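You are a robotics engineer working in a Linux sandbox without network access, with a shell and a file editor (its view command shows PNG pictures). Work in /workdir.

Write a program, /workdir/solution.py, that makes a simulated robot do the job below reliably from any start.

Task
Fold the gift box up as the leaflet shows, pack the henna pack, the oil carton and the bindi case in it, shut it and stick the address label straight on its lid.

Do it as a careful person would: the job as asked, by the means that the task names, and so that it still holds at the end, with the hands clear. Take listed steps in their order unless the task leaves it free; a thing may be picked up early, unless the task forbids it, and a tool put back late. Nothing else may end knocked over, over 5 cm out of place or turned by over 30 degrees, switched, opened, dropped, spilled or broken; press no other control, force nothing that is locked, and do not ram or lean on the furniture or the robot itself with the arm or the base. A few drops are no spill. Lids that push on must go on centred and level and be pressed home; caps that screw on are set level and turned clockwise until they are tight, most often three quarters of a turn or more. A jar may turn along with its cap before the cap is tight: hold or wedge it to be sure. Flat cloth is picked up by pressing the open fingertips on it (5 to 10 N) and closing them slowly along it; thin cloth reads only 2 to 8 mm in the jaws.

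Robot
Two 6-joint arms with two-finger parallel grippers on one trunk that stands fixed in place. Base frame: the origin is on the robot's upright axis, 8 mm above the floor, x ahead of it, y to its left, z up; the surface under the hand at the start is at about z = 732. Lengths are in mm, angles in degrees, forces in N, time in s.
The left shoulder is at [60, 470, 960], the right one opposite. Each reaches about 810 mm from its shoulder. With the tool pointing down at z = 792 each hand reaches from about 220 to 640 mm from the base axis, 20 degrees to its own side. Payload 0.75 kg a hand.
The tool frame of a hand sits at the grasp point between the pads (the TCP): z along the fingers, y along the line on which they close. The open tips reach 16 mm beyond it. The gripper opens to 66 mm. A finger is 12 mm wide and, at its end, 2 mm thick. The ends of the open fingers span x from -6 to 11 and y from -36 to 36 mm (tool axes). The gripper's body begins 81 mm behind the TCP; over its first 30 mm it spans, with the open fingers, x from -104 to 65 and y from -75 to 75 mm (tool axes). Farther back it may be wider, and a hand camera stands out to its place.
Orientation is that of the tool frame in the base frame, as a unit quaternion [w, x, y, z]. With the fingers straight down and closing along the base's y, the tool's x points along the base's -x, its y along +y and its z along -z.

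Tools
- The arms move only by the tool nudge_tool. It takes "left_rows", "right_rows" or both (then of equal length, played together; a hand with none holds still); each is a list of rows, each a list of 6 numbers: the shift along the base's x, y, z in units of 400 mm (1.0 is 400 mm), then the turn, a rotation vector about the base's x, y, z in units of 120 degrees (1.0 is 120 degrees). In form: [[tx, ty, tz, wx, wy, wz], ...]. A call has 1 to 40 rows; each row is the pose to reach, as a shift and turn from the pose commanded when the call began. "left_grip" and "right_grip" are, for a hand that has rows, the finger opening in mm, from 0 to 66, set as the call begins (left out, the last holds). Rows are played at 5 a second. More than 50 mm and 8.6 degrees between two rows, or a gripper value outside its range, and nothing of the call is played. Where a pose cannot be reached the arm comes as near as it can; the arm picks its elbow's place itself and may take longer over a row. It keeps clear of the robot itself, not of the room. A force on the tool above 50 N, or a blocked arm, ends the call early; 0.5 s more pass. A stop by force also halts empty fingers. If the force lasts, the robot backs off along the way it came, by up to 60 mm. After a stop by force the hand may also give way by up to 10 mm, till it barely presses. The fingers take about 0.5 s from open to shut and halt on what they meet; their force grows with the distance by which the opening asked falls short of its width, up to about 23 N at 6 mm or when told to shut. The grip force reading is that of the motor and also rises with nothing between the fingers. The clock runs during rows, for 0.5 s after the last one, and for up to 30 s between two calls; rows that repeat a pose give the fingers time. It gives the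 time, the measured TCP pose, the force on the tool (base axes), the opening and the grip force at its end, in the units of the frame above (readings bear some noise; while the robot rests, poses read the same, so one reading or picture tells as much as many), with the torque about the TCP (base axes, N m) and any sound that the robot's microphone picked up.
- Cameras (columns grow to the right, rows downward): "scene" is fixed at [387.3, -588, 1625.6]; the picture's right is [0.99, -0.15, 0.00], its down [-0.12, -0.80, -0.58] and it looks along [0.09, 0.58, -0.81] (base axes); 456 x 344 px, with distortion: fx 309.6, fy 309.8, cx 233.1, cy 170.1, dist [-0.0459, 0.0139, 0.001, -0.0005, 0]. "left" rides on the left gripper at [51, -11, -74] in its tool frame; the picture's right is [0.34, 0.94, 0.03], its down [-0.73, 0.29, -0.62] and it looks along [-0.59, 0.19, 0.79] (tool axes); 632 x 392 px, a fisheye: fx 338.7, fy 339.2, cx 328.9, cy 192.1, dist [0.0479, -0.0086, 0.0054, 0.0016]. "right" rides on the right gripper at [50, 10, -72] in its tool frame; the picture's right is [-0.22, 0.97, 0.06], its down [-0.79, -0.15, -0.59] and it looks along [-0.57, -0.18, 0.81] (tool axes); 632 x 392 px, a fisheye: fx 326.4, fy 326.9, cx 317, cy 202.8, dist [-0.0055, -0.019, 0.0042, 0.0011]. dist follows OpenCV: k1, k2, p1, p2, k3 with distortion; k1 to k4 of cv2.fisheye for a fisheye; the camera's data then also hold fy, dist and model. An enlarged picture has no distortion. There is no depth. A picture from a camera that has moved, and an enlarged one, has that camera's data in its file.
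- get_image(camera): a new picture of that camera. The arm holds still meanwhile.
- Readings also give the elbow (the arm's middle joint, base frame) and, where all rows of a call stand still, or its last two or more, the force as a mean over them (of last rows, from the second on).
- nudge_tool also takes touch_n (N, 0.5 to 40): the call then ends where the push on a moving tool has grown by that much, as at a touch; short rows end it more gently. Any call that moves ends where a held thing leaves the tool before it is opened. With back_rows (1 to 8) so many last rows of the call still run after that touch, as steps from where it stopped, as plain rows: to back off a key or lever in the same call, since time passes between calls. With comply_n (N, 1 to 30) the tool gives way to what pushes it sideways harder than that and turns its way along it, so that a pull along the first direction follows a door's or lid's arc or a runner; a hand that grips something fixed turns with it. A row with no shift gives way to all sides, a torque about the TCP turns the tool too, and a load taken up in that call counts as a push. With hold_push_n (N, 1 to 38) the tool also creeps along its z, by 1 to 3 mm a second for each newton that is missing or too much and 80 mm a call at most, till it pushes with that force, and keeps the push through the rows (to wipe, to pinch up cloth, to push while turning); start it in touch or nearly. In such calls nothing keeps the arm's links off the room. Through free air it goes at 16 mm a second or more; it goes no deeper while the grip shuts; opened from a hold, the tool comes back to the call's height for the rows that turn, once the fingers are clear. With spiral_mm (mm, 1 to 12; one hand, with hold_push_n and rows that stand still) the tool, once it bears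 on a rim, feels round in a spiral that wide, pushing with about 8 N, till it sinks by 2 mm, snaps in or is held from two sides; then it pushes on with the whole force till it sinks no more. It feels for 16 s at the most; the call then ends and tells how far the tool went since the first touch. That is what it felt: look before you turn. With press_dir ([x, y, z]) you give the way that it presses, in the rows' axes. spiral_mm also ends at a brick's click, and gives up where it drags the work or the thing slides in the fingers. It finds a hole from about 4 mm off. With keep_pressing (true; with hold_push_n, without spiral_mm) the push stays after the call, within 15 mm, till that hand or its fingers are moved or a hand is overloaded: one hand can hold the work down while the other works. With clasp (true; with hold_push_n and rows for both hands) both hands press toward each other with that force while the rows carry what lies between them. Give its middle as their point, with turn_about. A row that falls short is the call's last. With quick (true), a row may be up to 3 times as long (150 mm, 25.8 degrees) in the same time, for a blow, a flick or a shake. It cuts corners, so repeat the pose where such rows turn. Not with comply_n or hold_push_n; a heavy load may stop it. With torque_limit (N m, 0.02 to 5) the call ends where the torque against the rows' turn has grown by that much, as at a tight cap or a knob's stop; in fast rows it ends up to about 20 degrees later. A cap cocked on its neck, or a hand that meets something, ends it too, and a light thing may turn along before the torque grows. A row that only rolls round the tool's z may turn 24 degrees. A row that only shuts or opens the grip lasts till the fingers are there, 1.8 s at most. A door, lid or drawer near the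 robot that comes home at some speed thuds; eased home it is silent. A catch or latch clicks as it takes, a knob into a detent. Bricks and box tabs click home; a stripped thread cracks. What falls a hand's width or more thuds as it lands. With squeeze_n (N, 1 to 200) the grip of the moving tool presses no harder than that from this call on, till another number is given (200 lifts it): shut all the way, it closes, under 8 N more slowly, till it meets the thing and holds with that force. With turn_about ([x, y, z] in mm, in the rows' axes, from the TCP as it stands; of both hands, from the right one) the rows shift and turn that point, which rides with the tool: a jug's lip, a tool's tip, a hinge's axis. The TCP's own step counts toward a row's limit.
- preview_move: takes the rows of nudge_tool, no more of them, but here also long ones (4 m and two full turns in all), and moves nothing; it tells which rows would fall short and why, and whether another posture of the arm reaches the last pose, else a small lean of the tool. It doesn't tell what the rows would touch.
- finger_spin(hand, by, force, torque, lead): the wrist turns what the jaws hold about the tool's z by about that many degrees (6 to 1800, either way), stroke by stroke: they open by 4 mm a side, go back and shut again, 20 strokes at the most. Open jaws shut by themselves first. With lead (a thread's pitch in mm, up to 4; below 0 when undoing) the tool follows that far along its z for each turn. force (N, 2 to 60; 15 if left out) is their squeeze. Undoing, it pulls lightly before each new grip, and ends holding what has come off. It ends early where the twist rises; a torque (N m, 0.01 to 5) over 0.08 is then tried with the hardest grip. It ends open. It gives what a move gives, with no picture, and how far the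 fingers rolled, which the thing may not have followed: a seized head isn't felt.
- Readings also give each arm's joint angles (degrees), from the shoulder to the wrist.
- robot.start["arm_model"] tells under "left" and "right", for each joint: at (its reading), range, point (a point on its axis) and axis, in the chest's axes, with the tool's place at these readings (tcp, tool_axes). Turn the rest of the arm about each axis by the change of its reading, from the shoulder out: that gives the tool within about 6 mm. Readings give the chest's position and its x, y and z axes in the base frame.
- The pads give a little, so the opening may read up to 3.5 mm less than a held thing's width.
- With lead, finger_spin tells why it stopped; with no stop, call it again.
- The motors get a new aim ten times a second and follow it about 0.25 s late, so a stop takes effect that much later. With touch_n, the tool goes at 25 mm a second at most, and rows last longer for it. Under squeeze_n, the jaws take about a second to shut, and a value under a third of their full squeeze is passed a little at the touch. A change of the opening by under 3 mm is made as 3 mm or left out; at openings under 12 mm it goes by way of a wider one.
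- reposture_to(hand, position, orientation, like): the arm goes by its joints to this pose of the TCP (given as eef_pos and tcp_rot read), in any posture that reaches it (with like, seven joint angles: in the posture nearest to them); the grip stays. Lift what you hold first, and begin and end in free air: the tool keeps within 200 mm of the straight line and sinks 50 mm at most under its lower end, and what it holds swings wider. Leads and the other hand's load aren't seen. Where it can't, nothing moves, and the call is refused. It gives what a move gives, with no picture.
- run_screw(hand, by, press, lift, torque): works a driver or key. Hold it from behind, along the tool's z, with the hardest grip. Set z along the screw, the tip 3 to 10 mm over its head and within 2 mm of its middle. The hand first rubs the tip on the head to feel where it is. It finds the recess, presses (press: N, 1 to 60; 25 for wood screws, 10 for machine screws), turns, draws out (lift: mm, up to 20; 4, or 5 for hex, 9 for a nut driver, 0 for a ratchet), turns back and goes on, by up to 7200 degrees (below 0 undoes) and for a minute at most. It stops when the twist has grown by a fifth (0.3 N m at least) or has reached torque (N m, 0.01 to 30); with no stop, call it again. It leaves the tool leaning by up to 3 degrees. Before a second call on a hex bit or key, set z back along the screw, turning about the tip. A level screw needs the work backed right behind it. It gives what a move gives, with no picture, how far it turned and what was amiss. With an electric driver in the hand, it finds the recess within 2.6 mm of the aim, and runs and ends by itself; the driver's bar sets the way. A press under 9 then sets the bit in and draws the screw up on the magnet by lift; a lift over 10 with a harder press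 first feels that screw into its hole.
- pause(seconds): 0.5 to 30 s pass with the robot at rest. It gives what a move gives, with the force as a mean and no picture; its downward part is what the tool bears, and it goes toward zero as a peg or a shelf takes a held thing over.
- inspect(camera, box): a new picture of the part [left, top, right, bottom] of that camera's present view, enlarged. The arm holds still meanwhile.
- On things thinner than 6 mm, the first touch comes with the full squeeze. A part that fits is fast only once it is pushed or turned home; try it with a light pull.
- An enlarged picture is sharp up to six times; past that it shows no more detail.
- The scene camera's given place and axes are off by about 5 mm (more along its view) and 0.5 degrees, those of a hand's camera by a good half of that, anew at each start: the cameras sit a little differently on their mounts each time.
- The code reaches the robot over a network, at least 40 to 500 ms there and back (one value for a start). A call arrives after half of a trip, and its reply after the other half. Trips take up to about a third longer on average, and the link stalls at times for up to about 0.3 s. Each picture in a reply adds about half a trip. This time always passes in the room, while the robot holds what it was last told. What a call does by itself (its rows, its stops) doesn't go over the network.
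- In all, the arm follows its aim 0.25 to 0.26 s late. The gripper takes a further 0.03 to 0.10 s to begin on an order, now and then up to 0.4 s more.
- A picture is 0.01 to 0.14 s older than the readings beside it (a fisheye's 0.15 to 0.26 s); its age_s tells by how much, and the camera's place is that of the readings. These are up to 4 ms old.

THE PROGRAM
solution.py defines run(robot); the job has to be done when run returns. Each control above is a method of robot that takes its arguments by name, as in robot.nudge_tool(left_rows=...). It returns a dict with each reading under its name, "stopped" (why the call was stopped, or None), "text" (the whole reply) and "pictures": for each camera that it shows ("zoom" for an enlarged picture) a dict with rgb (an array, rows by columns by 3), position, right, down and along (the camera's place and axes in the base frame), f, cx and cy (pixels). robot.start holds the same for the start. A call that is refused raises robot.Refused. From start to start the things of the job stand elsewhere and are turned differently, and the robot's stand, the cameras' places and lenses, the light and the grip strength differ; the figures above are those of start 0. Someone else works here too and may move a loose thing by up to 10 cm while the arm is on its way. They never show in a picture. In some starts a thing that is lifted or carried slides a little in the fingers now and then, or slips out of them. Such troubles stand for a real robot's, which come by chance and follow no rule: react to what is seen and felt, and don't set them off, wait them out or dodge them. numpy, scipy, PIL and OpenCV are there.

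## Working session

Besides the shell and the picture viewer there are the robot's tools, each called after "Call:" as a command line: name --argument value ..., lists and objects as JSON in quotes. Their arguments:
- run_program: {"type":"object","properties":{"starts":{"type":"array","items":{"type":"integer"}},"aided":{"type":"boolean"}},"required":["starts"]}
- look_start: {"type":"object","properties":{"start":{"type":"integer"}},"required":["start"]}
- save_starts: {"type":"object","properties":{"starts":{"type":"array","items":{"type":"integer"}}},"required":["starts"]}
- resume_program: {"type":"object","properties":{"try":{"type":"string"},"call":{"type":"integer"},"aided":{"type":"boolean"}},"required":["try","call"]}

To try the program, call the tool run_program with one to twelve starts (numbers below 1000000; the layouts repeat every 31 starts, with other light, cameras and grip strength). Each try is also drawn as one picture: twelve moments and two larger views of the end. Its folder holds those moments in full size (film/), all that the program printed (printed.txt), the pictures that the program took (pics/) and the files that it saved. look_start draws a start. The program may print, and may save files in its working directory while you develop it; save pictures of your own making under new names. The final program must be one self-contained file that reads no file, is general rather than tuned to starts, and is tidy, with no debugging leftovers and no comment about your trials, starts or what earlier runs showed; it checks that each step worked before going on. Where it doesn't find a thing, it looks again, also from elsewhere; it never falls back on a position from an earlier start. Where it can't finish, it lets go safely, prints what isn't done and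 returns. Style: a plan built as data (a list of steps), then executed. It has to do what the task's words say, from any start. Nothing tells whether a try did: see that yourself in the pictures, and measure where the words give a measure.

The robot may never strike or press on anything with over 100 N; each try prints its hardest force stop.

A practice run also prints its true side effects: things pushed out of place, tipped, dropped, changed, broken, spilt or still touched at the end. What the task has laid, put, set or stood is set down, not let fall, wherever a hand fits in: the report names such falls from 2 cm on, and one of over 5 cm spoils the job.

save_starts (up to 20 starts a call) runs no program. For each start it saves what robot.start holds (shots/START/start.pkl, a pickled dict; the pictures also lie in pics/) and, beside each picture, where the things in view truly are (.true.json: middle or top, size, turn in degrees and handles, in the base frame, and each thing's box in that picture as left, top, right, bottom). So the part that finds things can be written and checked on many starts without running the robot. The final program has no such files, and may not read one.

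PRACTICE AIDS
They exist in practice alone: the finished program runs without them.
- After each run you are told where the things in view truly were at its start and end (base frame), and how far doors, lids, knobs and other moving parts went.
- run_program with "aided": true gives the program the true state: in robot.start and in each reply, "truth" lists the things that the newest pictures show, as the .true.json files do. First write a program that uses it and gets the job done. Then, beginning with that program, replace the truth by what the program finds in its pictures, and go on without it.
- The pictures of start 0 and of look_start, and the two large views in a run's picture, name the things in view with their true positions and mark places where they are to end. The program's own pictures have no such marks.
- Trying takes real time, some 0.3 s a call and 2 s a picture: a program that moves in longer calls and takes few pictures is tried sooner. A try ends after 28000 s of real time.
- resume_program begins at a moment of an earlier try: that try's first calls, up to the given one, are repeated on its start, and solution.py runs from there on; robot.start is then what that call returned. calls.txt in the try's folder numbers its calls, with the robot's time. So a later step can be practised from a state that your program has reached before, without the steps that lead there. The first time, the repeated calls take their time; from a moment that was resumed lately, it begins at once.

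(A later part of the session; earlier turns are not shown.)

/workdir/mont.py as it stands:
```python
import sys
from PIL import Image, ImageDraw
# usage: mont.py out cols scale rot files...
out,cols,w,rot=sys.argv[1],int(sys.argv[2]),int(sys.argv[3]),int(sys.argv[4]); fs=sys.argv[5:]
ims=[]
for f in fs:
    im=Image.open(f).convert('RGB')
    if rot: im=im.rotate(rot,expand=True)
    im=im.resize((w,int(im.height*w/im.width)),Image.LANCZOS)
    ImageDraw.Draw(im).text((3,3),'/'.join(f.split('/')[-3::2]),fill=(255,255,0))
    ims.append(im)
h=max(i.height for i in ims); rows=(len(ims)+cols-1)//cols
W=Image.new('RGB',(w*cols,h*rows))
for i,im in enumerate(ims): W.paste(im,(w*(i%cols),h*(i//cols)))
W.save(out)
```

```bash
cd /workdir && cat src/38_things.py src/54_place.py; ls runs | tail -14; ls runs/116_start128; cat runs/116_start128/printed.txt; cat runs/116_start125/printed.txt; cat dev/replay.py dev/verify.py
```

```text
# ---------------------------------------------------------------- the gifts, their board and the label

HENNA, OIL, BINDI, BOARD, LABEL = "henna pack", "oil carton", "bindi case", "gift board", "address label"
FEEDER_HEIGHT, BOARD_RIM = 75.0, 7.0
USUAL_SIZES = {HENNA: vec(124, 29, 17), OIL: vec(69, 23, 22), BINDI: vec(48, 39, 16), BOARD: vec(226, 145, 8), LABEL: vec(78, 55, 0.2)}
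CORNERS = np.array(list(itertools.product((-0.5, 0.5), repeat=3)))


@functools.lru_cache(maxsize=40)
def shade(view, name):
    """An image that is higher on a thing than around it; NaN on the robot."""
    levels = np.log(view.smooth() + 12)
    if name != LABEL:
        levels = cv2.morphologyEx(levels, cv2.MORPH_OPEN, np.ones((5, 5)))
    red, blue = levels[..., 0] - levels[..., 1], levels[..., 2] - levels[..., 1]
    image = {HENNA: np.clip(2 * np.minimum(0.02 - red, -0.1 - blue), 0, 0.3),
             BINDI: np.clip(red - 0.35, 0, 0.3),
             OIL: np.clip(np.minimum(-0.45 - blue, 0.9 - 3 * np.abs(red - 0.22)), 0, 0.3),
             BOARD: 0.5 * levels[..., 2] - levels[..., 0], LABEL: 0.25 * levels[..., 2] - 0.5 * np.clip(red, 0.05, 0.45)}[name]
    image = cv2.morphologyEx(image, cv2.MORPH_CLOSE, np.ones((5, 5)))
    return np.where(view.fingers | (view.dark() & (name == BOARD)), np.nan, image)


def tinted(view, name, card):
    """An image that is 1 where a gift's colour shows, judged against some points on the pink card."""
    levels = np.where(view.fingers, np.nan, np.moveaxis(np.log(view.smooth() + 12), -1, 0))
    red, green, blue = (level - np.nanmedian(sample(level, view.project(card))) for level in levels)
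    r, b = red - green, blue - green
    found = {HENNA: (r < -0.28) & (b < -0.18), OIL: (b < -0.6) & (r > -0.3), BINDI: r > np.clip(0.35 - red, 0.25, 0.36)}
    return found[name].astype(np.float32)


class Block:
    """A thing with square corners: its pose, with x along its longest side, and its size."""

    def __init__(self, name, pose, size):
        self.name, self.pose, self.size = name, pose, size

    @property
    def corners(self):
        return apply(self.pose, CORNERS * self.size)

    def changed(self, x):
        """Shifted, turned and grown in its own axes; it grows upward from where it rests."""
        return Block(self.name, compose(self.pose, (x[:3] + x[8] / 2 * UP, matrix_of(x[3:6]))), self.size + x[6:])

    def outline(self, view):
        """Points on its outline in a view, as blends of its corners, and the outward normals there."""
        pixels = view.project(self.corners)
        hull = cv2.convexHull(pixels.astype(np.float32), returnPoints=False)[:, 0]
        blends, normals = [], []
        for i, j in zip(hull, np.roll(hull, -1)):
            side = pixels[j] - pixels[i]
            for share in np.linspace(0, 1, int(np.clip(np.linalg.norm(side) / 5, 2, 24)) + 1)[1:-1]:
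                blends.append(np.eye(8)[i] * (1 - share) + np.eye(8)[j] * share)
                normals.append(unit(vec(side[1], -side[0])))
        return np.reshape(blends, (-1, 8)), np.reshape(normals, (-1, 2))


def search_block(views, name, size, bottom, near, radius):
    """The likeliest place of a thing that rests at a height."""
    outline = both_halves([(-size[0] / 2, size[1] / 2), (size[0] / 2, size[1] / 2)])
    top, rotation = search_outline([(view, shade(view, name)) for view in views], outline, bottom + size[2],
                                   range(-90, 90, 5), 2 + size[1] / 75, 1.3, near, radius)
    return Block(name, (top - size[2] / 2 * UP, rotation), size)


def fit_block(views, guess, spread, reaches=(18, 12, 8, 5, 4)):
    """Fit a thing to its outline in the views; gives it and, for each view, the share of the outline that agrees."""
    x, spread = np.zeros(9), vec(*spread)
    for reach in reaches:
        matches, block = [], guess.changed(x * spread)
        for view in views:
            blends, normals = block.outline(view)
            pixels = view.project(blends @ block.corners)
            shift, strength = steepest_drop(shade(view, guess.name), pixels, normals, reach)
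            found = strength > 0.008
            matches.append((view, blends[found], (pixels + normals * shift[:, None])[found], normals[found], len(found)))

        def misses(x):
            corners = guess.changed(x * spread).corners
            return [np.sum((view.project(blends @ corners) - target) * normals, 1) for view, blends, target, normals, _ in matches]

        x = least_squares(lambda x: np.concatenate(misses(x) + [x] * 4), x, loss="cauchy", f_scale=max(1, reach / 4), max_nfev=8).x
    return guess.changed(x * spread), vec(*(np.sum(np.abs(miss) < 2.5) / match[-1] for miss, match in zip(misses(x), matches)))


def match_block(views, name, table, near):
    """How well the best two views bear out a thing near a place, and the thing. A gift may also lie off its board, or on its side."""
    size, board = USUAL_SIZES[name], USUAL_SIZES[BOARD][2]
    ways = {BOARD: [(size, 0)], LABEL: [(size, FEEDER_HEIGHT)]}.get(name, itertools.product((size, size[[0, 2, 1]]), (board, 0)))
    spread = (8, 8, 2, 0.01, 0.01, 8, 0.5, 0.5, 0.01) if name == LABEL else (6, 6, 0.01, 0.01, 0.01, 8, *(size * (0.05, 0.04, 0.02)))
    found = []
    for rank, (size, bottom) in enumerate(ways):
        position, rotation = search_block(views, name, size, table + bottom, near, 110).pose
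        for turn in (0, 90) if name == BINDI else (0,):
            block, shares = fit_block(views, Block(name, (position, rotation @ rz(turn)), size), spread)
            misshapen = max(0, np.abs(block.size / size - 1)[:2].max() - 0.1)
            found.append((np.sort(shares)[-2:].mean() - 0.08 * rank - misshapen, block))
    log('  match', name, np.array([f[0] for f in found]), max(found, key=lambda entry: entry[0])[1].size)  # DEV
    return max(found, key=lambda entry: entry[0])

    # ------------------------------------------------------------ making room

    def room(self, pose, low, high):
        """How far two sets of points in the box's frame keep from the gift board and from the label feeder."""
        board, feeder = self.things[BOARD], compose(self.things[LABEL].pose, (vec(32, 0, 0), np.eye(3)))
        return min((np.abs(apply(compose(invert(other), pose), points)) - half)[:, :2].max(1).min()
                   for other, half, points in ((board.pose, board.size / 2 + BOARD_RIM, low), (feeder, vec(71, 60, 0), high)))

    def better_place(self, needs):
        """A clearly better place for the box than its present one, or None. A blank that is hard to slide gets more leeway."""
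        low, high = (np.vstack([edge_points(outline, 10)[0] * share for share in (0.6, 1)]) for outline in (needs.low, needs.high))
        footing = [(x, y, 0) for x, y in needs.footing]
        inland = np.array([rz(slant)[:, 0] for slant in sweep(-TABLE_SLANT, TABLE_SLANT, 1)]).T
        table_edges = (apply(self.first_place, edge_points(OUTLINE, 5)[0]) @ inland).min(0)

        def cost(pose):
            (x, y, _), yaw, hand = pose[0], yaw_of(pose), needs.hand or nearer_hand(pose)
            stretch = np.linalg.norm(apply(pose, MIRROR[hand] @ needs.wrist) - shoulder(hand))
            overhang = (table_edges - apply(pose, footing) @ inland).max()
            faults = ((needs.xs[0] - x, 2.5), (x - needs.xs[1], 0.4), (needs.ys[0] - y, 1.5), (y - needs.ys[1], 1.5), (abs(y), 0.05),
                      (abs(yaw), 0.5), (abs(yaw + 2) - 6, 3), (stretch - 565, 1.5), (overhang - 3, 2.5),
                      (14 - self.room(pose, low, high), 3))
            return sum(weight * max(0, fault) for fault, weight in faults)

        places = itertools.product(range(339, 406, 6), range(-100, 101, 5), (-12, -8, -4, 0, 4))
        best = min(((vec(x, y, self.box[0][2]), rz(yaw)) for x, y, yaw in places),
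                   key=lambda pose: cost(pose) + 0.1 * abs(pose[0][0] - 375))
        log('  place', best[0], round(yaw_of(best)), 'cost %.0f now %.0f' % (cost(best), cost(self.box)))  # DEV
        return best if cost(best) + 16 + (0 if self.clicked else 2 * self.slides ** 2) < cost(self.box) else None

    def make_room(self, needs):
        self.survey({})
        start, place = self.box, self.better_place(needs)
        if place:
            (self.drag_box if self.clicked else self.slide_blank)(place)
            self.survey({})
            self.clings |= apart(start, self.box) < 0.35 * apart(start, place)

    def drag_box(self, place):
        """Draw the box to a place by a finished side wall."""
        hand = nearer_hand(blend(self.box, place, 0.5)) if "left" in self.clicked else "right"
        waypoint = self.take_wall(hand, 31)
        self.move(hand, [waypoint], 50, dwell=1, frame=place)
        self.box = place
        self.free_wall(hand)

    def roomiest_way(self, start, place):
        """Poses of the flat blank on its way to a place: straight, or round a corner where that keeps it clearer of things."""
        def cramped(way):
            length = sum(apart(a, b) for a, b in zip([start] + way, way))
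            return length + sum(max(0, 14 - self.room(pose, rim, rim)) ** 2 for pose in way)

        rim, corners = edge_points(OUTLINE, 8)[0], [blend(start, place, 0.5)]
        for (a, b), turned, wide in itertools.product(((start, place), (place, start)), (start, place), (0, -14, 14)):
            corners.append((vec(a[0][0], b[0][1] + wide, a[0][2]), turned[1]))
        return min(([blend(a, b, t) for a, b in ((start, corner), (corner, place)) for t in (0.25, 0.5, 0.75, 1)] for corner in corners),
                   key=cramped)

    def slide_blank(self, place):
        """Slide the flat blank: under the fingertips or, if it clings to the table, by two notches.

        Once the fingertips have dug in, the way is gone in short strokes.
        """
        start, way = self.box, self.roomiest_way(self.box, place)

        def spot(hand, pose, point, force):
            """The hand leans away from the body, and so that the arm stays stretched: a folded arm digs its fingertips in."""
            point, r, _ = self.placed(hand, at(point, attitude(roll=min(70, 100 - SIDE[hand] * yaw_of(pose)))), pose)
            ray = (point - shoulder(hand)) * (1, 1, 0)
            r = matrix_of(np.interp(np.linalg.norm(ray), (510, 650, 730), (8, -29, -44)) * np.cross(UP, unit(ray))) @ r
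            r = ry(np.interp(point[0], (190, 268), (36, 0))) @ r
            return at(point - min(r[2] @ (x, y, 0) for x in (-5, 10) for y in (-2, 2)) * UP, r, push=-force * UP)

        def both(spots, speed, **options):
            self.rig.move({hand: [spot(hand, *values) for values in spots] for hand in HANDS}, speed, **options)

        def stroke(first, poses):
            both([(first, landing, 0), (first, landing, force), (first, seat, force)], 30)
            both([(pose, seat, force) for pose in poses] + [(poses[-1], seat, share * force) for share in (1, 0.8, 0.6, 0.4, 0.2, 0)], 45)
            both([(poses[-1], seat + z * UP, 0) for z in (1, 2, 3, 7)], 100)

        landing, seat, force = (vec(109, 104, 0), vec(105.5, 88, 0), 5) if self.clings else (vec(30, 125, CARD), vec(30, 125, CARD), 8)
        both([(start, landing + z * UP, 0) for z in (105, 9)], 150, grips=dict.fromkeys(HANDS, 0))
        try:
            while way:
                count = max(1, sum(apart(self.box, pose) < self.stroke_length for pose in way))
                stroke(self.box, way[:count])
                self.box, way = way[count - 1], way[count:]
        except Failed:
            self.stroke_length = min(26, 0.7 * self.stroke_length)
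            raise
        both([(place, seat + 72 * UP, 0)], 100)
        self.slides += 1
115_start111
115_start112
116_start113
116_start114
116_start117
116_start120
116_start124
116_start125
116_start126
116_start127
116_start128
116_start129
116_start130
116_start139
calls.txt
film
film.png
pics
printed.txt
solution.py
Could not shut the lid: its check failed. Not done: shut the lid; peel the label off its feeder; stick the label on the lid.
Trouble at 'pack the oil carton': the oil carton is nowhere to be seen.
Trouble at 'pack the oil carton': the oil carton is nowhere to be seen.
Trouble at 'pack the oil carton': the oil carton is nowhere to be seen.
Trouble at 'pack the oil carton': the oil carton is nowhere to be seen.
Could not pack the oil carton: its check failed. Not done: pack the oil carton; pack the bindi case; make room to shut the lid; bend the lid's wings; crease the lid's left wing; crease the lid's right wing; bend the tuck flap; shut the lid; peel the label off its feeder; stick the label on the lid.
exec(open('/workdir/dev/lib.py').read())
def replay(run,n):
    class Rb: start=pickle.load(open(f'/workdir/shots/{n}/start.pkl','rb'))
    rig=Rig(Rb)
    def view(f):
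        h=f.split('_')[1]; p=json.load(open(f'runs/{run}/pics/{f}.json')); p['rgb']=cv2.imread(f'runs/{run}/pics/{f}.png')[...,::-1].copy()
        t=compose(camera_pose(p),invert(rig.given_mounts[h])); rig.arms[h].q=inverse(h,(t[0]-16*t[1][:,2],t[1]))
        v=View(p,compose(rig.arms[h].tip,rig.mounts[h])); [v.hide(apply(rig.arms[h].tip,x)) for x in finger_shapes(66)]; return v
    F=[f.split('/')[-1][:-4] for f in sorted(glob.glob(f'runs/{run}/pics/*.png'))]; F=[f for f in F if int(f[:3])>0]
    v=view(F[0]); s,_=fit_blank(v,search_blank(v,740)); p=compose(v.pose,s); blank=p[0],rz(yaw_of(p)); shots={h:[] for h in HANDS}
    for f in F[1:21]:
        v=view(f); s,a=fit_blank(v,blank)
        if a<100: s,a=fit_blank(v,search_blank(v,blank[0][2]))
        if a>=90: shots[f[4:]].append((rig.arms[f[4:]].q,s))
    blank,m=solve_calibration(rig,shots,blank); return rig,view,blank
import sys,glob,os,subprocess
run=sys.argv[1]; ins=[];end=[]
for d in sorted(glob.glob(f'runs/{run}_start*'),key=lambda d:int(d.split('start')[1])):
    p=sorted((int(os.path.basename(f).split('_')[0]),f) for f in glob.glob(d+'/pics/*.png'))
    c=[m[1] for z,a,b,n,m in zip(p,p[1:],p[2:],p[3:-7],p[6:]) if all('left' in k[1] for k in (z,a,b)) and 'right' in n[1] and b[0]-z[0]<=8]
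    ins.append(c[-1]); end.append([f for n,f in p if 'left' in f][-2])
subprocess.run(['python3','mont.py','/tmp/in.png','4','390','0']+ins); subprocess.run(['python3','mont.py','/tmp/end.png','4','390','0']+end)
```

```bash
cd /workdir; ls runs/116_start128/pics | grep png | tail -42 | tr '\n' ' '; echo; tail -130 runs/116_start128/calls.txt | cut -c1-170
```

```text
507_left.png 510_left.png 514_left.png 520_right.png 530_left.png 531_right.png 533_right.png 536_right.png 539_left.png 542_left.png 546_left.png 549_left.png 552_left.png 555_left.png 561_right.png 572_left.png 573_right.png 575_right.png 580_left.png 581_right.png 583_right.png 609_left.png 610_right.png 612_right.png 629_left.png 630_right.png 632_right.png 649_left.png 650_right.png 652_right.png 672_left.png 673_right.png 675_right.png 692_left.png 693_right.png 696_right.png 701_left.png 702_right.png 704_right.png 721_left.png 722_right.png 724_right.png 
544 1261.8 s nudge_tool
545 1266.0 s nudge_tool
546 1267.8 s nudge_tool
547 1269.6 s nudge_tool
548 1273.9 s nudge_tool
549 1275.3 s nudge_tool
550 1276.7 s nudge_tool
551 1278.1 s nudge_tool
552 1280.3 s nudge_tool
553 1280.6 s get_image
554 1281.0 s get_image
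555 1284.7 s nudge_tool
556 1285.1 s get_image
557 1288.4 s nudge_tool
558 1296.2 s nudge_tool
559 1298.4 s nudge_tool
560 1301.7 s nudge_tool
561 1304.3 s nudge_tool
562 1305.3 s nudge_tool
563 1306.8 s nudge_tool
564 1308.3 s nudge_tool
565 1319.1 s pause
566 1320.6 s nudge_tool
567 1322.2 s nudge_tool
568 1324.9 s nudge_tool
569 1327.0 s nudge_tool
570 1331.4 s nudge_tool
571 1333.0 s nudge_tool
572 1333.3 s get_image
573 1333.8 s get_image
574 1337.3 s nudge_tool
575 1337.7 s get_image
576 1341.0 s nudge_tool
577 1348.0 s nudge_tool
578 1350.4 s nudge_tool
579 1353.4 s nudge_tool
580 1355.8 s nudge_tool
581 1356.9 s nudge_tool
582 1357.9 s nudge_tool
583 1358.9 s nudge_tool
584 1369.7 s pause
585 1371.3 s nudge_tool
586 1372.9 s nudge_tool
587 1375.5 s nudge_tool
588 1377.5 s nudge_tool
589 1382.1 s nudge_tool
590 1384.1 s nudge_tool
591 1384.4 s get_image
592 1384.9 s get_image
593 1388.5 s nudge_tool
594 1388.8 s get_image
595 1392.1 s nudge_tool
596 1399.0 s nudge_tool
597 1401.2 s nudge_tool
598 1406.2 s nudge_tool
599 1409.6 s nudge_tool
600 1411.3 s nudge_tool
601 1413.1 s nudge_tool
602 1418.2 s nudge_tool
603 1430.0 s pause
604 1433.2 s nudge_tool
605 1434.7 s nudge_tool
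606 1436.5 s nudge_tool
607 1440.2 s nudge_tool
608 1443.6 s nudge_tool
609 1448.8 s nudge_tool
610 1450.8 s nudge_tool
611 1455.3 s nudge_tool
612 1457.3 s nudge_tool
613 1457.6 s get_image
614 1458.1 s get_image
615 1461.7 s nudge_tool
616 1462.0 s get_image
617 1465.4 s nudge_tool
618 1472.1 s nudge_tool
619 1474.3 s nudge_tool
620 1476.9 s nudge_tool
621 1479.5 s nudge_tool
622 1480.6 s nudge_tool
623 1484.4 s nudge_tool
624 1485.5 s nudge_tool
625 1488.1 s nudge_tool
626 1489.9 s nudge_tool
627 1505.7 s pause
628 1508.6 s nudge_tool
629 1510.4 s nudge_tool
630 1512.4 s nudge_tool
631 1517.0 s nudge_tool
632 1519.0 s nudge_tool
633 1519.3 s get_image
634 1519.8 s get_image
635 1523.3 s nudge_tool
636 1523.7 s get_image
637 1527.1 s nudge_tool
638 1529.7 s nudge_tool
639 1530.9 s nudge_tool
640 1532.1 s nudge_tool
641 1532.4 s get_image
642 1532.8 s get_image
643 1536.4 s nudge_tool
644 1536.8 s get_image
645 1540.2 s nudge_tool
646 1547.3 s nudge_tool
647 1549.7 s nudge_tool
648 1552.7 s nudge_tool
649 1555.7 s nudge_tool
650 1557.2 s nudge_tool
651 1559.3 s nudge_tool
652 1560.4 s nudge_tool
653 1563.2 s nudge_tool
654 1565.0 s nudge_tool
655 1580.8 s pause
656 1583.7 s nudge_tool
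657 1585.5 s nudge_tool
658 1587.6 s nudge_tool
659 1592.0 s nudge_tool
660 1594.1 s nudge_tool
661 1594.4 s get_image
662 1594.9 s get_image
663 1598.5 s nudge_tool
664 1598.8 s get_image
665 1602.2 s nudge_tool
666 1605.9 s nudge_tool
667 1607.1 s nudge_tool
668 1609.0 s nudge_tool
669 1610.2 s nudge_tool
670 1611.4 s nudge_tool
671 1613.2 s nudge_tool
672 1617.8 s nudge_tool
673 1622.3 s nudge_tool
```

Call:
save_starts --starts '[125,128,117]'

```text
shots/125: start.pkl, pics/000_scene.true.json, pics/000_right.true.json, pics/000_left.true.json
shots/128: start.pkl, pics/000_scene.true.json, pics/000_right.true.json, pics/000_left.true.json
shots/117: start.pkl, pics/000_scene.true.json, pics/000_right.true.json, pics/000_left.true.json
```

```bash
cd /workdir && P=runs/116_start128/pics; python3 mont.py /tmp/m.png 3 520 0 $P/649_left.png $P/650_right.png $P/652_right.png $P/672_left.png $P/673_right.png $P/675_right.png $P/692_left.png $P/693_right.png $P/696_right.png $P/721_left.png $P/722_right.png $P/724_right.png
```

```text
(no output)
```

View /tmp/m.png

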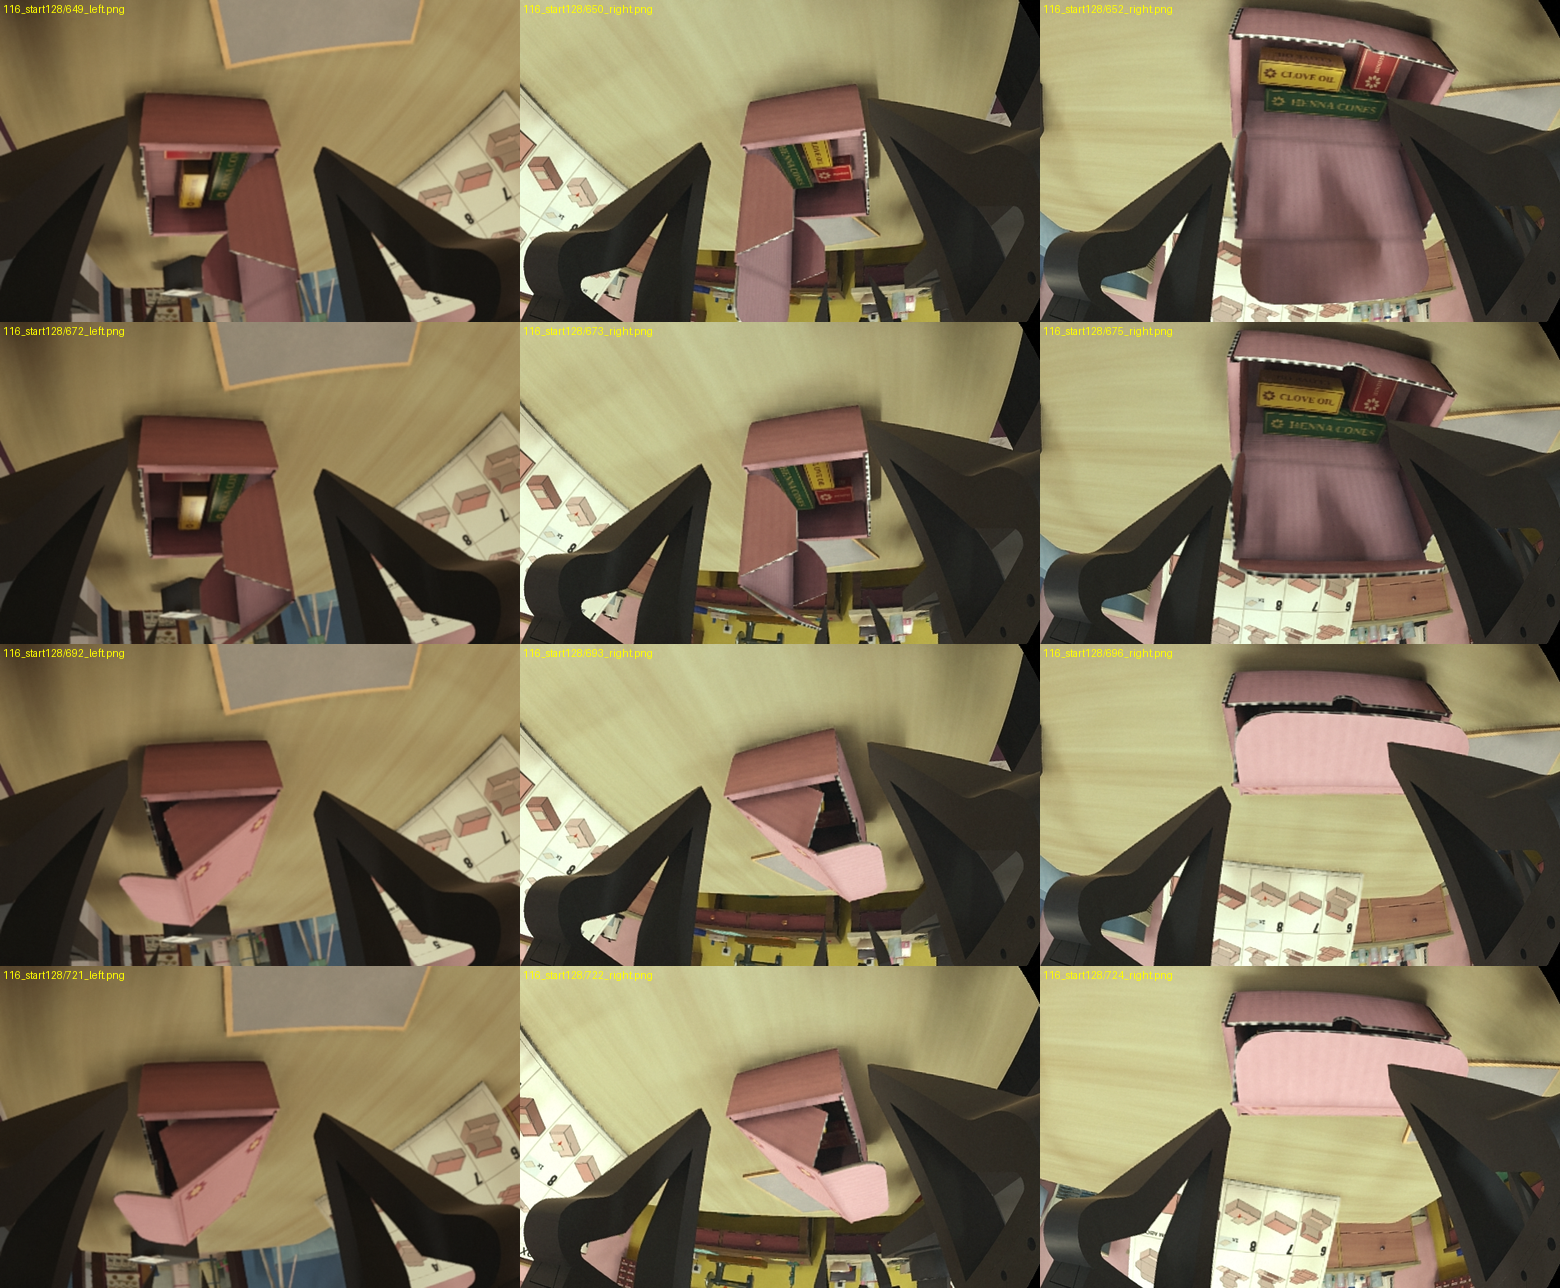

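```bash
cd /workdir && cat build.py dev/full.py; ls dev; cat dev/lib.py; grep -n "def pin_wall" -A16 src/56_fold.py; grep -n "def take_wall" -A32 src/56_fold.py
```

```text
import sys,glob,base64,zlib,re,pickle
src=''.join(open(f).read() for f in sorted(glob.glob('/workdir/src/*.py')))
if sys.argv[1]=='final':
    out='\n'.join(l for l in src.split('\n') if not l.endswith('# DEV')); out=re.sub(r'\n{4,}','\n\n\n',out)
else:
    st=[]
    for run,cp in zip(sys.argv[2::2],sys.argv[3::2]):
        d=sorted(glob.glob('/workdir/runs/'+run+'*'))[0]; raw=pickle.load(open(f'{d}/states.pkl','rb'))[cp]
        st.append(base64.b64encode(zlib.compress(raw)).decode())
        print('resume',d.split('/')[-1],'call',pickle.loads(raw)['calls'])
    out=src+open('/workdir/dev/model.py').read()+open('/workdir/dev/hooks.py').read()+open('/workdir/dev/survey.py').read()+'\nSTATE=%r\n'%st+open('/workdir/dev/'+sys.argv[1]+'.py').read()
compile(out,'solution.py','exec'); open('/workdir/solution.py','w').write(out)
FIRST,STOP=None,{}
def tbox(): return true_box(Dev.truth,Dev.fresh,Dev.truth['gift box']['centre'][2]-1.5)
_survey=Job.survey
def _s(job,expected):
    q=Dev.quiet; Dev.quiet=True
    try: return _survey(job,expected)
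    finally:
        Dev.quiet=q
        if 'gift box' in Dev.truth:
            b,A=tbox(); b=compose(job.G,b)
            log('  seen',job.box[0][:2].round(),'%.1f'%yaw_of(job.box),'err',(job.box[0]-b[0])[:2].round(1),'%.1f'%(yaw_of(job.box)-yaw_of(b)),' '.join('%s %.0f/%.0f'%(SHORT[TNAME[k]],v,A.get(k,-99)) for k,v in job.angles.items() if k in TNAME and (k in expected or abs(v-A.get(k,v))>4)))
        else: log('  seen',job.box[0][:2].round(),'%.1f'%yaw_of(job.box),' '.join('%s %.0f'%(SHORT[TNAME[k]],v) for k,v in job.angles.items() if k in expected or k in('front','back','lid')))
Job.survey=_s
_find=Job.find
def _f(job,name):
    q=Dev.quiet; Dev.quiet=True
    try: b=_find(job,name)
    finally: Dev.quiet=q
    if name in Dev.truth:
        t=true_block(name); p=compose(job.G,t.pose); log('  found',name,'err',apply(invert(p),b.pose[0]).round(1),'%.1f'%wrap(yaw_of(b.pose)-yaw_of(p),180),(b.size-t.size).round(1))
    return b
Job.find=_f
def experiment(job):
    plan=make_plan(job); Dev.quiet=not hasattr(job,'step')
    for i in range(getattr(job,'step',0) if FIRST is None else FIRST,STOP.get(getattr(job,"step",0),len(plan))):
        job.step=i; checkpoint('s%d'%i); log('####',i,plan[i].title)
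        try: carry_out(job,plan[i])
        except Failed as e:
            log('FAILED',i,traceback.format_exc()); print('FAILED',i,e)
            if job.box: snap('failed')
            return
        if i==0:
            Dev.quiet=False
            if Dev.truth: job.G=compose(job.box,invert(tbox()[0]))
    job.step=i+1; checkpoint('s%d'%(i+1)); snap('end'); job.rest(HANDS); print('OK')
base0.py
base1.py
blank.py
cal.pkl
cam.py
dry.py
dryfull.py
dryslide.py
e1.py
e2.py
e3.py
e4.py
e5.py
e6.py
e60.py
e61.py
e62.py
e63.py
e64.py
e65.py
e66.py
e7.py
full.py
goff.py
grips.py
gtrace.py
hooks.py
inbox.py
jumps.py
kin.py
label_lay.py
labfit.py
labv.py
lib.py
margins.py
model.py
packv.py
pinch.py
probel.py
probem.py
pry.py
replay.py
roll.py
roll2.py
slots.py
solution_098.py
solution_100.py
solution_112.py
solution_115.py
stats.py
steps.pkl
sub.py
survey.py
t1.py
t10.py
t11.py
t12.py
t13.py
t14.py
t15.py
t16.py
t17.py
t18.py
t19.py
t2.py
t20.py
t21.py
t22.py
t23.py
t24.py
t25.py
t26.py
t27.py
t28.py
t29.py
t3.py
t4.py
t40.py
t41.py
t42.py
t43.py
t44.py
t5.py
t6.py
t7.py
t8.py
t9.py
tint.py
verify.py
import glob,pickle,sys,json
_s=''.join(open(_f).read() for _f in sorted(glob.glob('/workdir/src/*.py'))); open('/tmp/all.py','w').write(_s); exec(compile(_s,'/tmp/all.py','exec'))
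np.set_printoptions(suppress=True,precision=2,linewidth=220)
def log(*a): print(*a)
def views(run):
    out=[]
    for d in pickle.load(open(sorted(glob.glob('/workdir/runs/'+run+'*'))[0]+'/views.pkl','rb')):
        v=View(dict(d['lens'],rgb=cv2.imdecode(d['png'],1)),d['pose']); v.d=d; out.append(v); [v.hide(apply(d['tips'][h],f)) for h in HANDS for f in finger_shapes(d['widths'][h])] if 'widths' in d else 0
    return out
def save(name,im): cv2.imwrite('/workdir/pics/'+name+'.png',np.ascontiguousarray(im[...,::-1]) if im.ndim==3 else im)
def scatter(sets,w=330,h=260,title=''):
    im=np.full((h,w,3),255,np.uint8); al=np.vstack([np.c_[x,y] for x,y in sets]); lo,hi=al.min(0),al.max(0); hi=hi+1e-6
    f=lambda p:(int(15+(p[0]-lo[0])/(hi[0]-lo[0])*(w-30)),int(h-15-(p[1]-lo[1])/(hi[1]-lo[1])*(h-30)))
    cv2.line(im,f((lo[0],0)),f((hi[0],0)),(200,200,200)); cv2.line(im,f((0,lo[1])),f((0,hi[1])),(200,200,200))
    for (x,y),c in zip(sets,[(255,0,0),(0,0,255),(0,160,0),(200,120,0)]):
        for p in zip(x,y): cv2.circle(im,f(p),2,c,-1)
    cv2.putText(im,'%s x %.1f..%.1f y %.1f..%.1f'%(title,lo[0],hi[0],lo[1],hi[1]),(3,12),0,.4,(0,0,0)); return im
exec(open('/workdir/dev/survey.py').read())
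def overlay(v,box,A,col=(0,255,0),im=None,k=1):
    im=cv2.resize(v.rgb,None,fx=k,fy=k,interpolation=cv2.INTER_CUBIC) if im is None else im
    for n,p in panel_poses(A).items():
        for z in (0,3):
            pts=apply(compose(box,p),edge_points(PANELS[n][3],3,2,0)[0]+z*UP); c=apply(invert(v.pose),pts); u=v.pixels(c)[c[:,2]>5]
            for x,y in (u+.5)*k-.5:
                if 0<=x<im.shape[1]-1 and 0<=y<im.shape[0]-1: im[int(round(y)),int(round(x))]=col
    return im
def start_truth(n):
    T={}
    for f in glob.glob(f'/workdir/shots/{n}/pics/*.true.json'):
        d=json.load(open(f))
        for t in (d if isinstance(d,list) else d['things']): T[t['name']]=t
    return T
def start_views(n):
    s=pickle.load(open(f'/workdir/shots/{n}/start.pkl','rb')); return {c:View(p,camera_pose(p)) for c,p in s['pictures'].items()}

def draw_block(im,v,b,col=(0,255,255)):
    c=b.corners
    for i,j in itertools.combinations(range(8),2):
        if i^j in(1,2,4): cv2.polylines(im,[np.round(v.project(np.linspace(c[i],c[j],8))*8).astype(np.int32)],False,col,1,cv2.LINE_AA,3)
def edge_overlay(v,box,A,k=1,im=None):
    im=cv2.resize(v.rgb,None,fx=k,fy=k) if im is None else im; e=Edges(v,box,A)
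    if not len(e.use): return im
    p,a=v.rims(*e.placed(box,A)); ev=e.evidence(p,a)
    for (x,y),q in zip((p+.5)*k-.5,ev): cv2.circle(im,(int(round(x)),int(round(y))),1,(0,255,0) if q>0 else (0,0,255) if q<0 else (128,128,128),-1)
    return im
def grid(ims,cols,scale=1):
    ims=list(ims)
    while len(ims)%cols: ims.append(ims[0]*0)
    save('m',cv2.resize(np.vstack([np.hstack(ims[i:i+cols]) for i in range(0,len(ims),cols)]),None,fx=scale,fy=scale,interpolation=cv2.INTER_AREA))
220:    def pin_wall(self, hands):
221-        """Press on a finished side wall's top, clear of the lid's way."""
222-        r, edge = attitude(0, 37, 0), (2, 2, 0)
223-        self.move(hands, [at((0, 86, z), r, edge) for z in (95, 64)], 150, grip=0, dwell=1)
224-        self.move(hands, [at((0, 86, 56), r, edge, down * UP) for down in (0, -21)], 30)
225-
226-    def free_wall(self, hand):
227-        self.rig.move({hand: [(*self.arms[hand].tip, max(-5, self.arms[hand].push[2]) * UP)]})
228-        self.rig.grip(hand, 38)
229-        self.rise(hand, 75)
230-
231-    def stand_side(self, hand):
232-        """Push a raised, straight side strip upright with the back of the inner finger, and open the fingers."""
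233-        if self.hooked(hand):
234-            return
235-        r, outer = attitude(14, 12, -180), Hinge((-3, 88.3, CARD / 2), (0, 1, 0))
236-        self.move(hand, [at((-3, 192, 125), r), at(outer.behind(30, 122), r)], 150, grip=0)
198:    def take_wall(self, hand, height, lean=38):
199-        """Pinch the hand's side wall if that is finished, or else the front wall."""
200-        if hand in self.clicked:
201-            self.stand_by(hand, -160)
202-            points, r = [(-3, 85, z) for z in (72, height)], attitude(14, 0, -180)
203-        else:
204-            hinge, angle = Hinge((-51.6, 42, CARD / 2), (-1, 0, 0)), self.angles["front"]
205-            points, r = [hinge.behind(angle, z, 0) for z in (72, height)], ry(angle - 90) @ attitude(0, lean, -90)
206-        self.move(hand, [at(points[0], r)], 120, grip=26)
207-        self.move(hand, [at(points[1], r)], 80)
208-        self.rig.grip(hand, 0)
209-        return at(points[1], r)
210-
211-    def tip_up(self, hand, hold, angles, speed):
212-        """Turn the floor about its back edge by the wall that the hand holds."""
213-        pivot = vec(51.6, 0, 0)
214-        self.move(hand, [at(*compose((pivot - ry(a) @ pivot, ry(a)), hold[:2])) for a in angles], speed)
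215-
216-    def press_down(self, hand, hold):
217-        position, r, _ = hold
218-        self.move(hand, [hold] + [at(position - 3 * UP, r, push=down * UP) for down in (0, -21)], 30)
219-
220-    def pin_wall(self, hands):
221-        """Press on a finished side wall's top, clear of the lid's way."""
222-        r, edge = attitude(0, 37, 0), (2, 2, 0)
223-        self.move(hands, [at((0, 86, z), r, edge) for z in (95, 64)], 150, grip=0, dwell=1)
224-        self.move(hands, [at((0, 86, 56), r, edge, down * UP) for down in (0, -21)], 30)
225-
226-    def free_wall(self, hand):
227-        self.rig.move({hand: [(*self.arms[hand].tip, max(-5, self.arms[hand].push[2]) * UP)]})
228-        self.rig.grip(hand, 38)
229-        self.rise(hand, 75)
230-
```

```bash
cd /workdir && cat src/20_motion.py src/35_model.py
```

```text
# ---------------------------------------------------------------- motion

# Boxes round the fingers, the rail, the camera, its mount and the wrist, in the fingertips' frame.
HAND_PARTS = np.array([((-19, -50, -40), (16, 50, 0)), ((-29, -61, -90), (27, 61, -40)), ((-38, -78, -120), (20, 78, -90)),
                       ((35, -30, -125), (65, 30, -86)), ((-110, -24, -155), (-40, 24, -110)), ((-32, -32, -245), (32, 32, -120))])
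BODY = np.array([(x, y, z) for y in range(-660, 661, 15)
                 for x, z in ((80, 888), (110, 888), (140, 888), (171, 888), (171, 860), (171, 830), (171, 800))], float)


def clearance(tip, points, load=0.0):
    """How far a hand, with a load of that length across its fingertips, keeps from the nearest of some points."""
    parts = np.concatenate([HAND_PARTS, [((-load / 2 - 5, -25, -30), (load / 2 + 5, 25, 20))]]) if load else HAND_PARTS
    points = apply(invert(tip), points)[:, None]
    return np.maximum(parts[:, 0] - points, points - parts[:, 1]).max(-1).min()


def finger_shapes(width):
    """Points round each finger, in the fingertips' frame."""
    ends = [[(x, y + width / 2, z) for x in xs for y in (-1, thick)] for xs, thick, z in (((-6, 11), 3, 1), ((-25, 19), 24, -55))]
    points = np.linspace(*ends, 5).reshape(-1, 3)
    return points, points * (1, -1, 1)


class Arm:
    """One arm: where its fingertips truly are, and what to command to get them somewhere."""

    SAG = vec(0, -0.15, -0.13, -0.55, -0.4, 0)
    FRICTION = vec(0.28, 0.7, 0.38, 0.1, 0.1, 0.3)
    COMPLIANCE = vec(0.6, 0.21, 0.26, 0.85, 0.5, 1.5)
    push = np.zeros(3)
    lead = np.zeros(6)
    trims = 12

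    def __init__(self, hand, reply):
        self.hand = hand
        self.offset, self.flex, self.shift = np.zeros(6), np.zeros(6), np.zeros(3)
        self.sag, self.friction = self.SAG.copy(), self.FRICTION.copy()
        self.heading = np.zeros(6)
        self.history, self.commands = [], []
        self.read(reply)
        self.aim = self.q.copy()
        self.command = forward(hand, self.motor_angles(self.q, self.heading))[0], DOWN

    def read(self, reply):
        self.q = inverse(self.hand, read_pose(reply, self.hand))
        self.width = reply[self.hand + "_width"]

    def tip_at(self, q):
        p, r = forward(self.hand, q + self.offset + self.flex * gravity_load(self.hand, q))
        return p + self.shift + TCP_TO_TIP * r[:, 2], r

    @property
    def tip(self):
        return self.tip_at(self.q)

    @property
    def goal(self):
        return self.tip_at(self.aim)

    def joints_for(self, tip):
        q = inverse(self.hand, (tip[0] - self.shift - TCP_TO_TIP * tip[1][:, 2], tip[1])) - self.offset
        return q - self.flex * gravity_load(self.hand, q - self.flex * gravity_load(self.hand, q))

    def reaches(self, tip, margin=0.0):
        q = self.joints_for(tip)
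        return bool(np.all(q > JOINT_LOW + margin) and np.all(q < JOINT_HIGH - margin))

    def within_reach(self, tip):
        """A pose itself or, if it lies just past a joint's limit, its place at the nearest attitude that the arm can take."""
        def misfit(q):
            position, rotation = self.tip_at(q)
            return np.r_[10 * (position - tip[0]), turn_of(rotation @ tip[1].T)]

        if self.reaches(tip):
            return tip
        limits = JOINT_LOW + 0.1, JOINT_HIGH - 0.1
        fit = least_squares(misfit, np.clip(self.joints_for(tip), *limits), bounds=limits, max_nfev=30)
        if np.linalg.norm(fit.fun) > 6:
            raise Failed(f"the {self.hand} hand cannot reach along its path")
        return self.tip_at(fit.x)

    def way(self, a, b):
        """The pose at each share of the straight way between two, and the turn on it: the long way round if the wrist must unwind."""
        joints = np.array([self.joints_for(blend(a, b, share)) for share in np.linspace(0, 1, 5)])
        first, change = joints[0], joints[-1] - joints[0]
        if np.abs(np.diff(joints[:, 5])).max() < 180:
            return lambda share: blend(a, b, share), np.linalg.norm(turn_of(b[1] @ a[1].T))
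        return lambda share: (blend(a, b, share)[0], self.tip_at(first + share * change)[1]), np.abs(change).sum()

    def motor_angles(self, q, heading):
        return q + self.sag * gravity_load(self.hand, q) + self.friction * heading

    def rows_for(self, steps):
        """Rows that lead the joints by their sag, their friction and the push wanted at each pose."""
        origin, self.commands = self.command, []
        for tip, self.push in steps:
            q = self.joints_for(tip)
            _, points, axes = chain(self.hand, q)
            lead = self.COMPLIANCE * np.sum(np.cross(tip[0] - points, self.push) * axes, 1) / 1000
            self.heading = np.clip(self.heading + (q + lead - self.aim - self.lead) / 0.1, -1, 1)
            self.aim, self.lead = q, lead
            wanted = forward(self.hand, self.motor_angles(q, self.heading) + lead)
            stride = np.linalg.norm(wanted[0] - self.command[0]) / 48, np.linalg.norm(turn_of(wanted[1] @ self.command[1].T)) / 8.3
            self.command = blend(self.command, wanted, 1 / max(1, *stride))
            self.commands.append(self.command)
        return [np.r_[(p - origin[0]) / 400, turn_of(r @ origin[1].T) / 120].tolist() for p, r in self.commands]

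    def halt(self):
        """After a stop the robot commands the pose at which the arm stays where it is."""
        self.command = forward(self.hand, self.q + 0.85 * self.sag * gravity_load(self.hand, self.q))
        self.aim, self.push, self.lead, self.heading, self.trims = self.q, np.zeros(3), np.zeros(6), np.zeros(6), 1

    def cut_short(self, row):
        """The call ended at that row, as the other hand fell short."""
        self.command, self.aim, self.push = self.commands[row - 1], self.q, np.zeros(3)

    def trim(self):
        """After a move through free air: correct the command's zero by the running mean of the misses."""
        implied = forward(self.hand, self.motor_angles(self.q, self.heading))
        self.trims = self.trims + 1 if np.linalg.norm(implied[0] - self.command[0]) < 6 else 1
        self.command = blend(self.command, implied, 1 / self.trims)

    def remember(self):
        self.history.append((self.command, self.q, self.heading, gravity_load(self.hand, self.q)))

    def learn_servo(self):
        """Fit sag, friction and the command's zero to the moves remembered in free air."""
        spread = np.r_[[6.0] * 3, [0.3] * 3, 0.001, 0.02, 0.02, 0.1, 0.1, 0.001, 0.3 * self.FRICTION]

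        def misfit(x):
            errors = [inverse(self.hand, (p + x[:3], r @ matrix_of(x[3:6]))) - q
                      - (self.SAG + x[6:12]) * load - (self.FRICTION + x[12:]) * heading
                      for (p, r), q, heading, load in self.history]
            return np.r_[(np.array(errors) / vec(0.08, 0.2, 0.2, 0.2, 0.2, 0.2)).ravel(), x / spread]

        x = least_squares(misfit, np.zeros(18), loss="soft_l1", max_nfev=8).x
        self.command = self.command[0] + x[:3], self.command[1] @ matrix_of(x[3:6])
        self.sag, self.friction = self.SAG + x[6:12], self.FRICTION + x[12:]
        self.history = []


class Rig:
    """Both arms, the cameras and the microphone."""

    heard_click = False
    stops = 0

    def __init__(self, robot):
        self.robot = robot
        self.reply = robot.start
        self.arms = {hand: Arm(hand, robot.start) for hand in HANDS}
        self.mounts = {hand: compose(invert(self.arms[hand].tip), camera_pose(robot.start["pictures"][hand]))
                       for hand in HANDS}
        self.given_mounts = dict(self.mounts)

    def spread(self, paths, speed):
        """Each hand's waypoints as one (pose, push) for each row."""
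        tips = {hand: [(self.arms[hand].goal, self.arms[hand].push)] for hand in paths}
        for leg in range(max(len(path) for path in paths.values())):
            legs, count = {}, 1
            for hand, path in paths.items():
                start, before = tips[hand][-1]
                *end, push = (*path[min(leg, len(path) - 1)], np.zeros(3))[:3]
                way, turn = self.arms[hand].way(start, end)
                legs[hand] = way, before, push - before
                count = max(count, np.linalg.norm(end[0] - start[0]) / min(speed / 5, 32), turn / min(speed / 10, 5.5),
                            np.linalg.norm(push - before) / 5)
            shares = np.linspace(0, 1, int(np.ceil(count - 1e-3)) + 1)[1:]
            for hand, (way, before, change) in legs.items():
                tips[hand] += [(self.arms[hand].within_reach(way(share)), before + share * change) for share in shares]
        return {hand: poses[1:] for hand, poses in tips.items()}

    def move(self, paths, speed=100.0, grips=None, dwell=0, **options):
        """Lead the fingertips through (position, rotation[, push]) at `speed` mm/s; two paths go in step."""
        tips = {hand: poses + poses[-1:] * dwell for hand, poses in self.spread(paths, speed).items()}
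        for first in range(0, len(next(iter(tips.values()))), 40):
            call = {hand + "_rows": self.arms[hand].rows_for(poses[first:first + 40]) for hand, poses in tips.items()}
            call.update({hand + "_grip": float(width) for hand, width in (grips or {}).items() if first == 0})
            self.play(dict(call, **options))
            if self.reply["stopped"]:
                rest = {hand: [(*arm.goal, arm.push)] for hand, arm in self.arms.items()}
                for arm in self.arms.values():
                    arm.halt()
                if "left the tool" not in self.reply["stopped"]:
                    self.stops += 1
                    raise Failed("a hand ran into something")
                row = first + int(re.search(r"\d+", self.reply["stopped"]).group())
                rest.update({hand: [(*pose, push) for pose, push in poses[min(row, len(poses)) - 1:]] for hand, poses in tips.items()})
                return self.move(rest, speed, grips, **options)

    def would_reach(self, hand, path):
        """Ask the robot whether a hand can follow a path from where it is."""
        arm = copy.copy(self.arms[hand])
        if not all(arm.reaches(pose[:2], 2) for pose in path):
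            return False
        rows = arm.rows_for(self.spread({hand: path}, 150)[hand])
        return "fall short" not in self.robot.preview_move(**{hand + "_rows": rows})["text"]

    def play(self, call):
        self.reply = self.robot.nudge_tool(**call)
        for arm in self.arms.values():
            arm.read(self.reply)
        self.heard_click |= "click" in self.reply["text"]
        short = dict(re.findall(r"(left|right) hand out of reach\D*(\d+)", self.reply["text"]))
        if short:
            for hand, arm in self.arms.items():
                if hand in short:
                    arm.halt()
                elif hand + "_rows" in call:
                    arm.cut_short(int(short[OTHER[hand]]))
            raise Failed("a pose was out of reach")

    def grip(self, hand, width, **options):
        self.move({hand: [(*self.arms[hand].goal, self.arms[hand].push)]}, grips={hand: width}, dwell=3, **options)
        return self.arms[hand].width

    def look(self, camera):
        picture = self.robot.get_image(camera=camera)["pictures"][camera]
        pose = compose(self.arms[camera].tip, self.mounts[camera]) if camera in HANDS else camera_pose(picture)
        view = View(picture, pose)
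        for arm in self.arms.values():
            for finger in finger_shapes(arm.width):
                view.hide(apply(arm.tip, finger))
        return view



# ---------------------------------------------------------------- the box as hinged panels

def both_halves(half):
    return half + [(x, -y) for x, y in half[::-1]]


def list_panels():
    """Name: (parent, a point on its crease, the way it lies from there when flat, its flat outline)."""
    ear = [(54.3, 85), (101.6, 85), (100, 106.7), (85.9, 131.4), (58.3, 131.4), (54.3, 127.4)]
    wing = [(105.8, 77), (108.8, 88.5), (118, 100), (133, 111.8), (148.5, 120), (181.5, 120), (196.1, 77)]
    panels = {
        "floor": (None, None, None, both_halves([(-51.6, 88.3), (51.6, 88.3)])),
        "front": ("floor", (-51.6, 0), (-1, 0), both_halves([(-94.2, 3), (-98.5, 8.4), (-103.7, 10), (-103.7, 85), (-51.6, 85)])),
        "back": ("floor", (51.6, 0), (1, 0), both_halves([(51.6, 85), (104.6, 85)])),
        "lid": ("back", (104.6, 0), (1, 0), both_halves([(104.6, 77), (202.6, 77)])),
        "flap": ("lid", (202.6, 0), (1, 0), both_halves([(202.6, 72), (229, 72), (236.5, 70), (242.8, 65.3), (247.2, 59), (249.2, 51.7)]))}
    for side, s in SIDE.items():
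        for name, parent, y, outline in (
                ("front ear", "front", 85, [(-x, y) for x, y in ear]),
                ("back ear", "back", 85, ear),
                ("wing", "lid", 77, wing),
                ("outer", "floor", 88.3, [(-52.3, 88.3), (52.3, 88.3), (52.3, 141.4), (-52.3, 141.4)]),
                ("top", side + " outer", 141.4, [(-48.4, 141.4), (48.4, 141.4), (48, 147.9), (-48, 147.9)]),
                ("inner", side + " top", 147.9, [(-48, 147.9), (48, 147.9), (45.4, 197.5), (-45.4, 197.5)])):
            panels[f"{side} {name}"] = parent, (0, s * y), (0, s), [(x, s * y) for x, y in outline]
    return panels


PANELS = list_panels()


def panel_poses(angles):
    """For each panel, the pose that takes it from the flat blank to its place in the box's frame."""
    poses = {"floor": (np.zeros(3), np.eye(3))}
    for name, (parent, point, flat, _) in list(PANELS.items())[1:]:
        turn, pivot = matrix_of(angles.get(name, 0.0) * vec(flat[1], -flat[0], 0)), vec(*point, CARD / 2)
        poses[name] = compose(poses[parent], (pivot - turn @ pivot, turn))
    return poses
```

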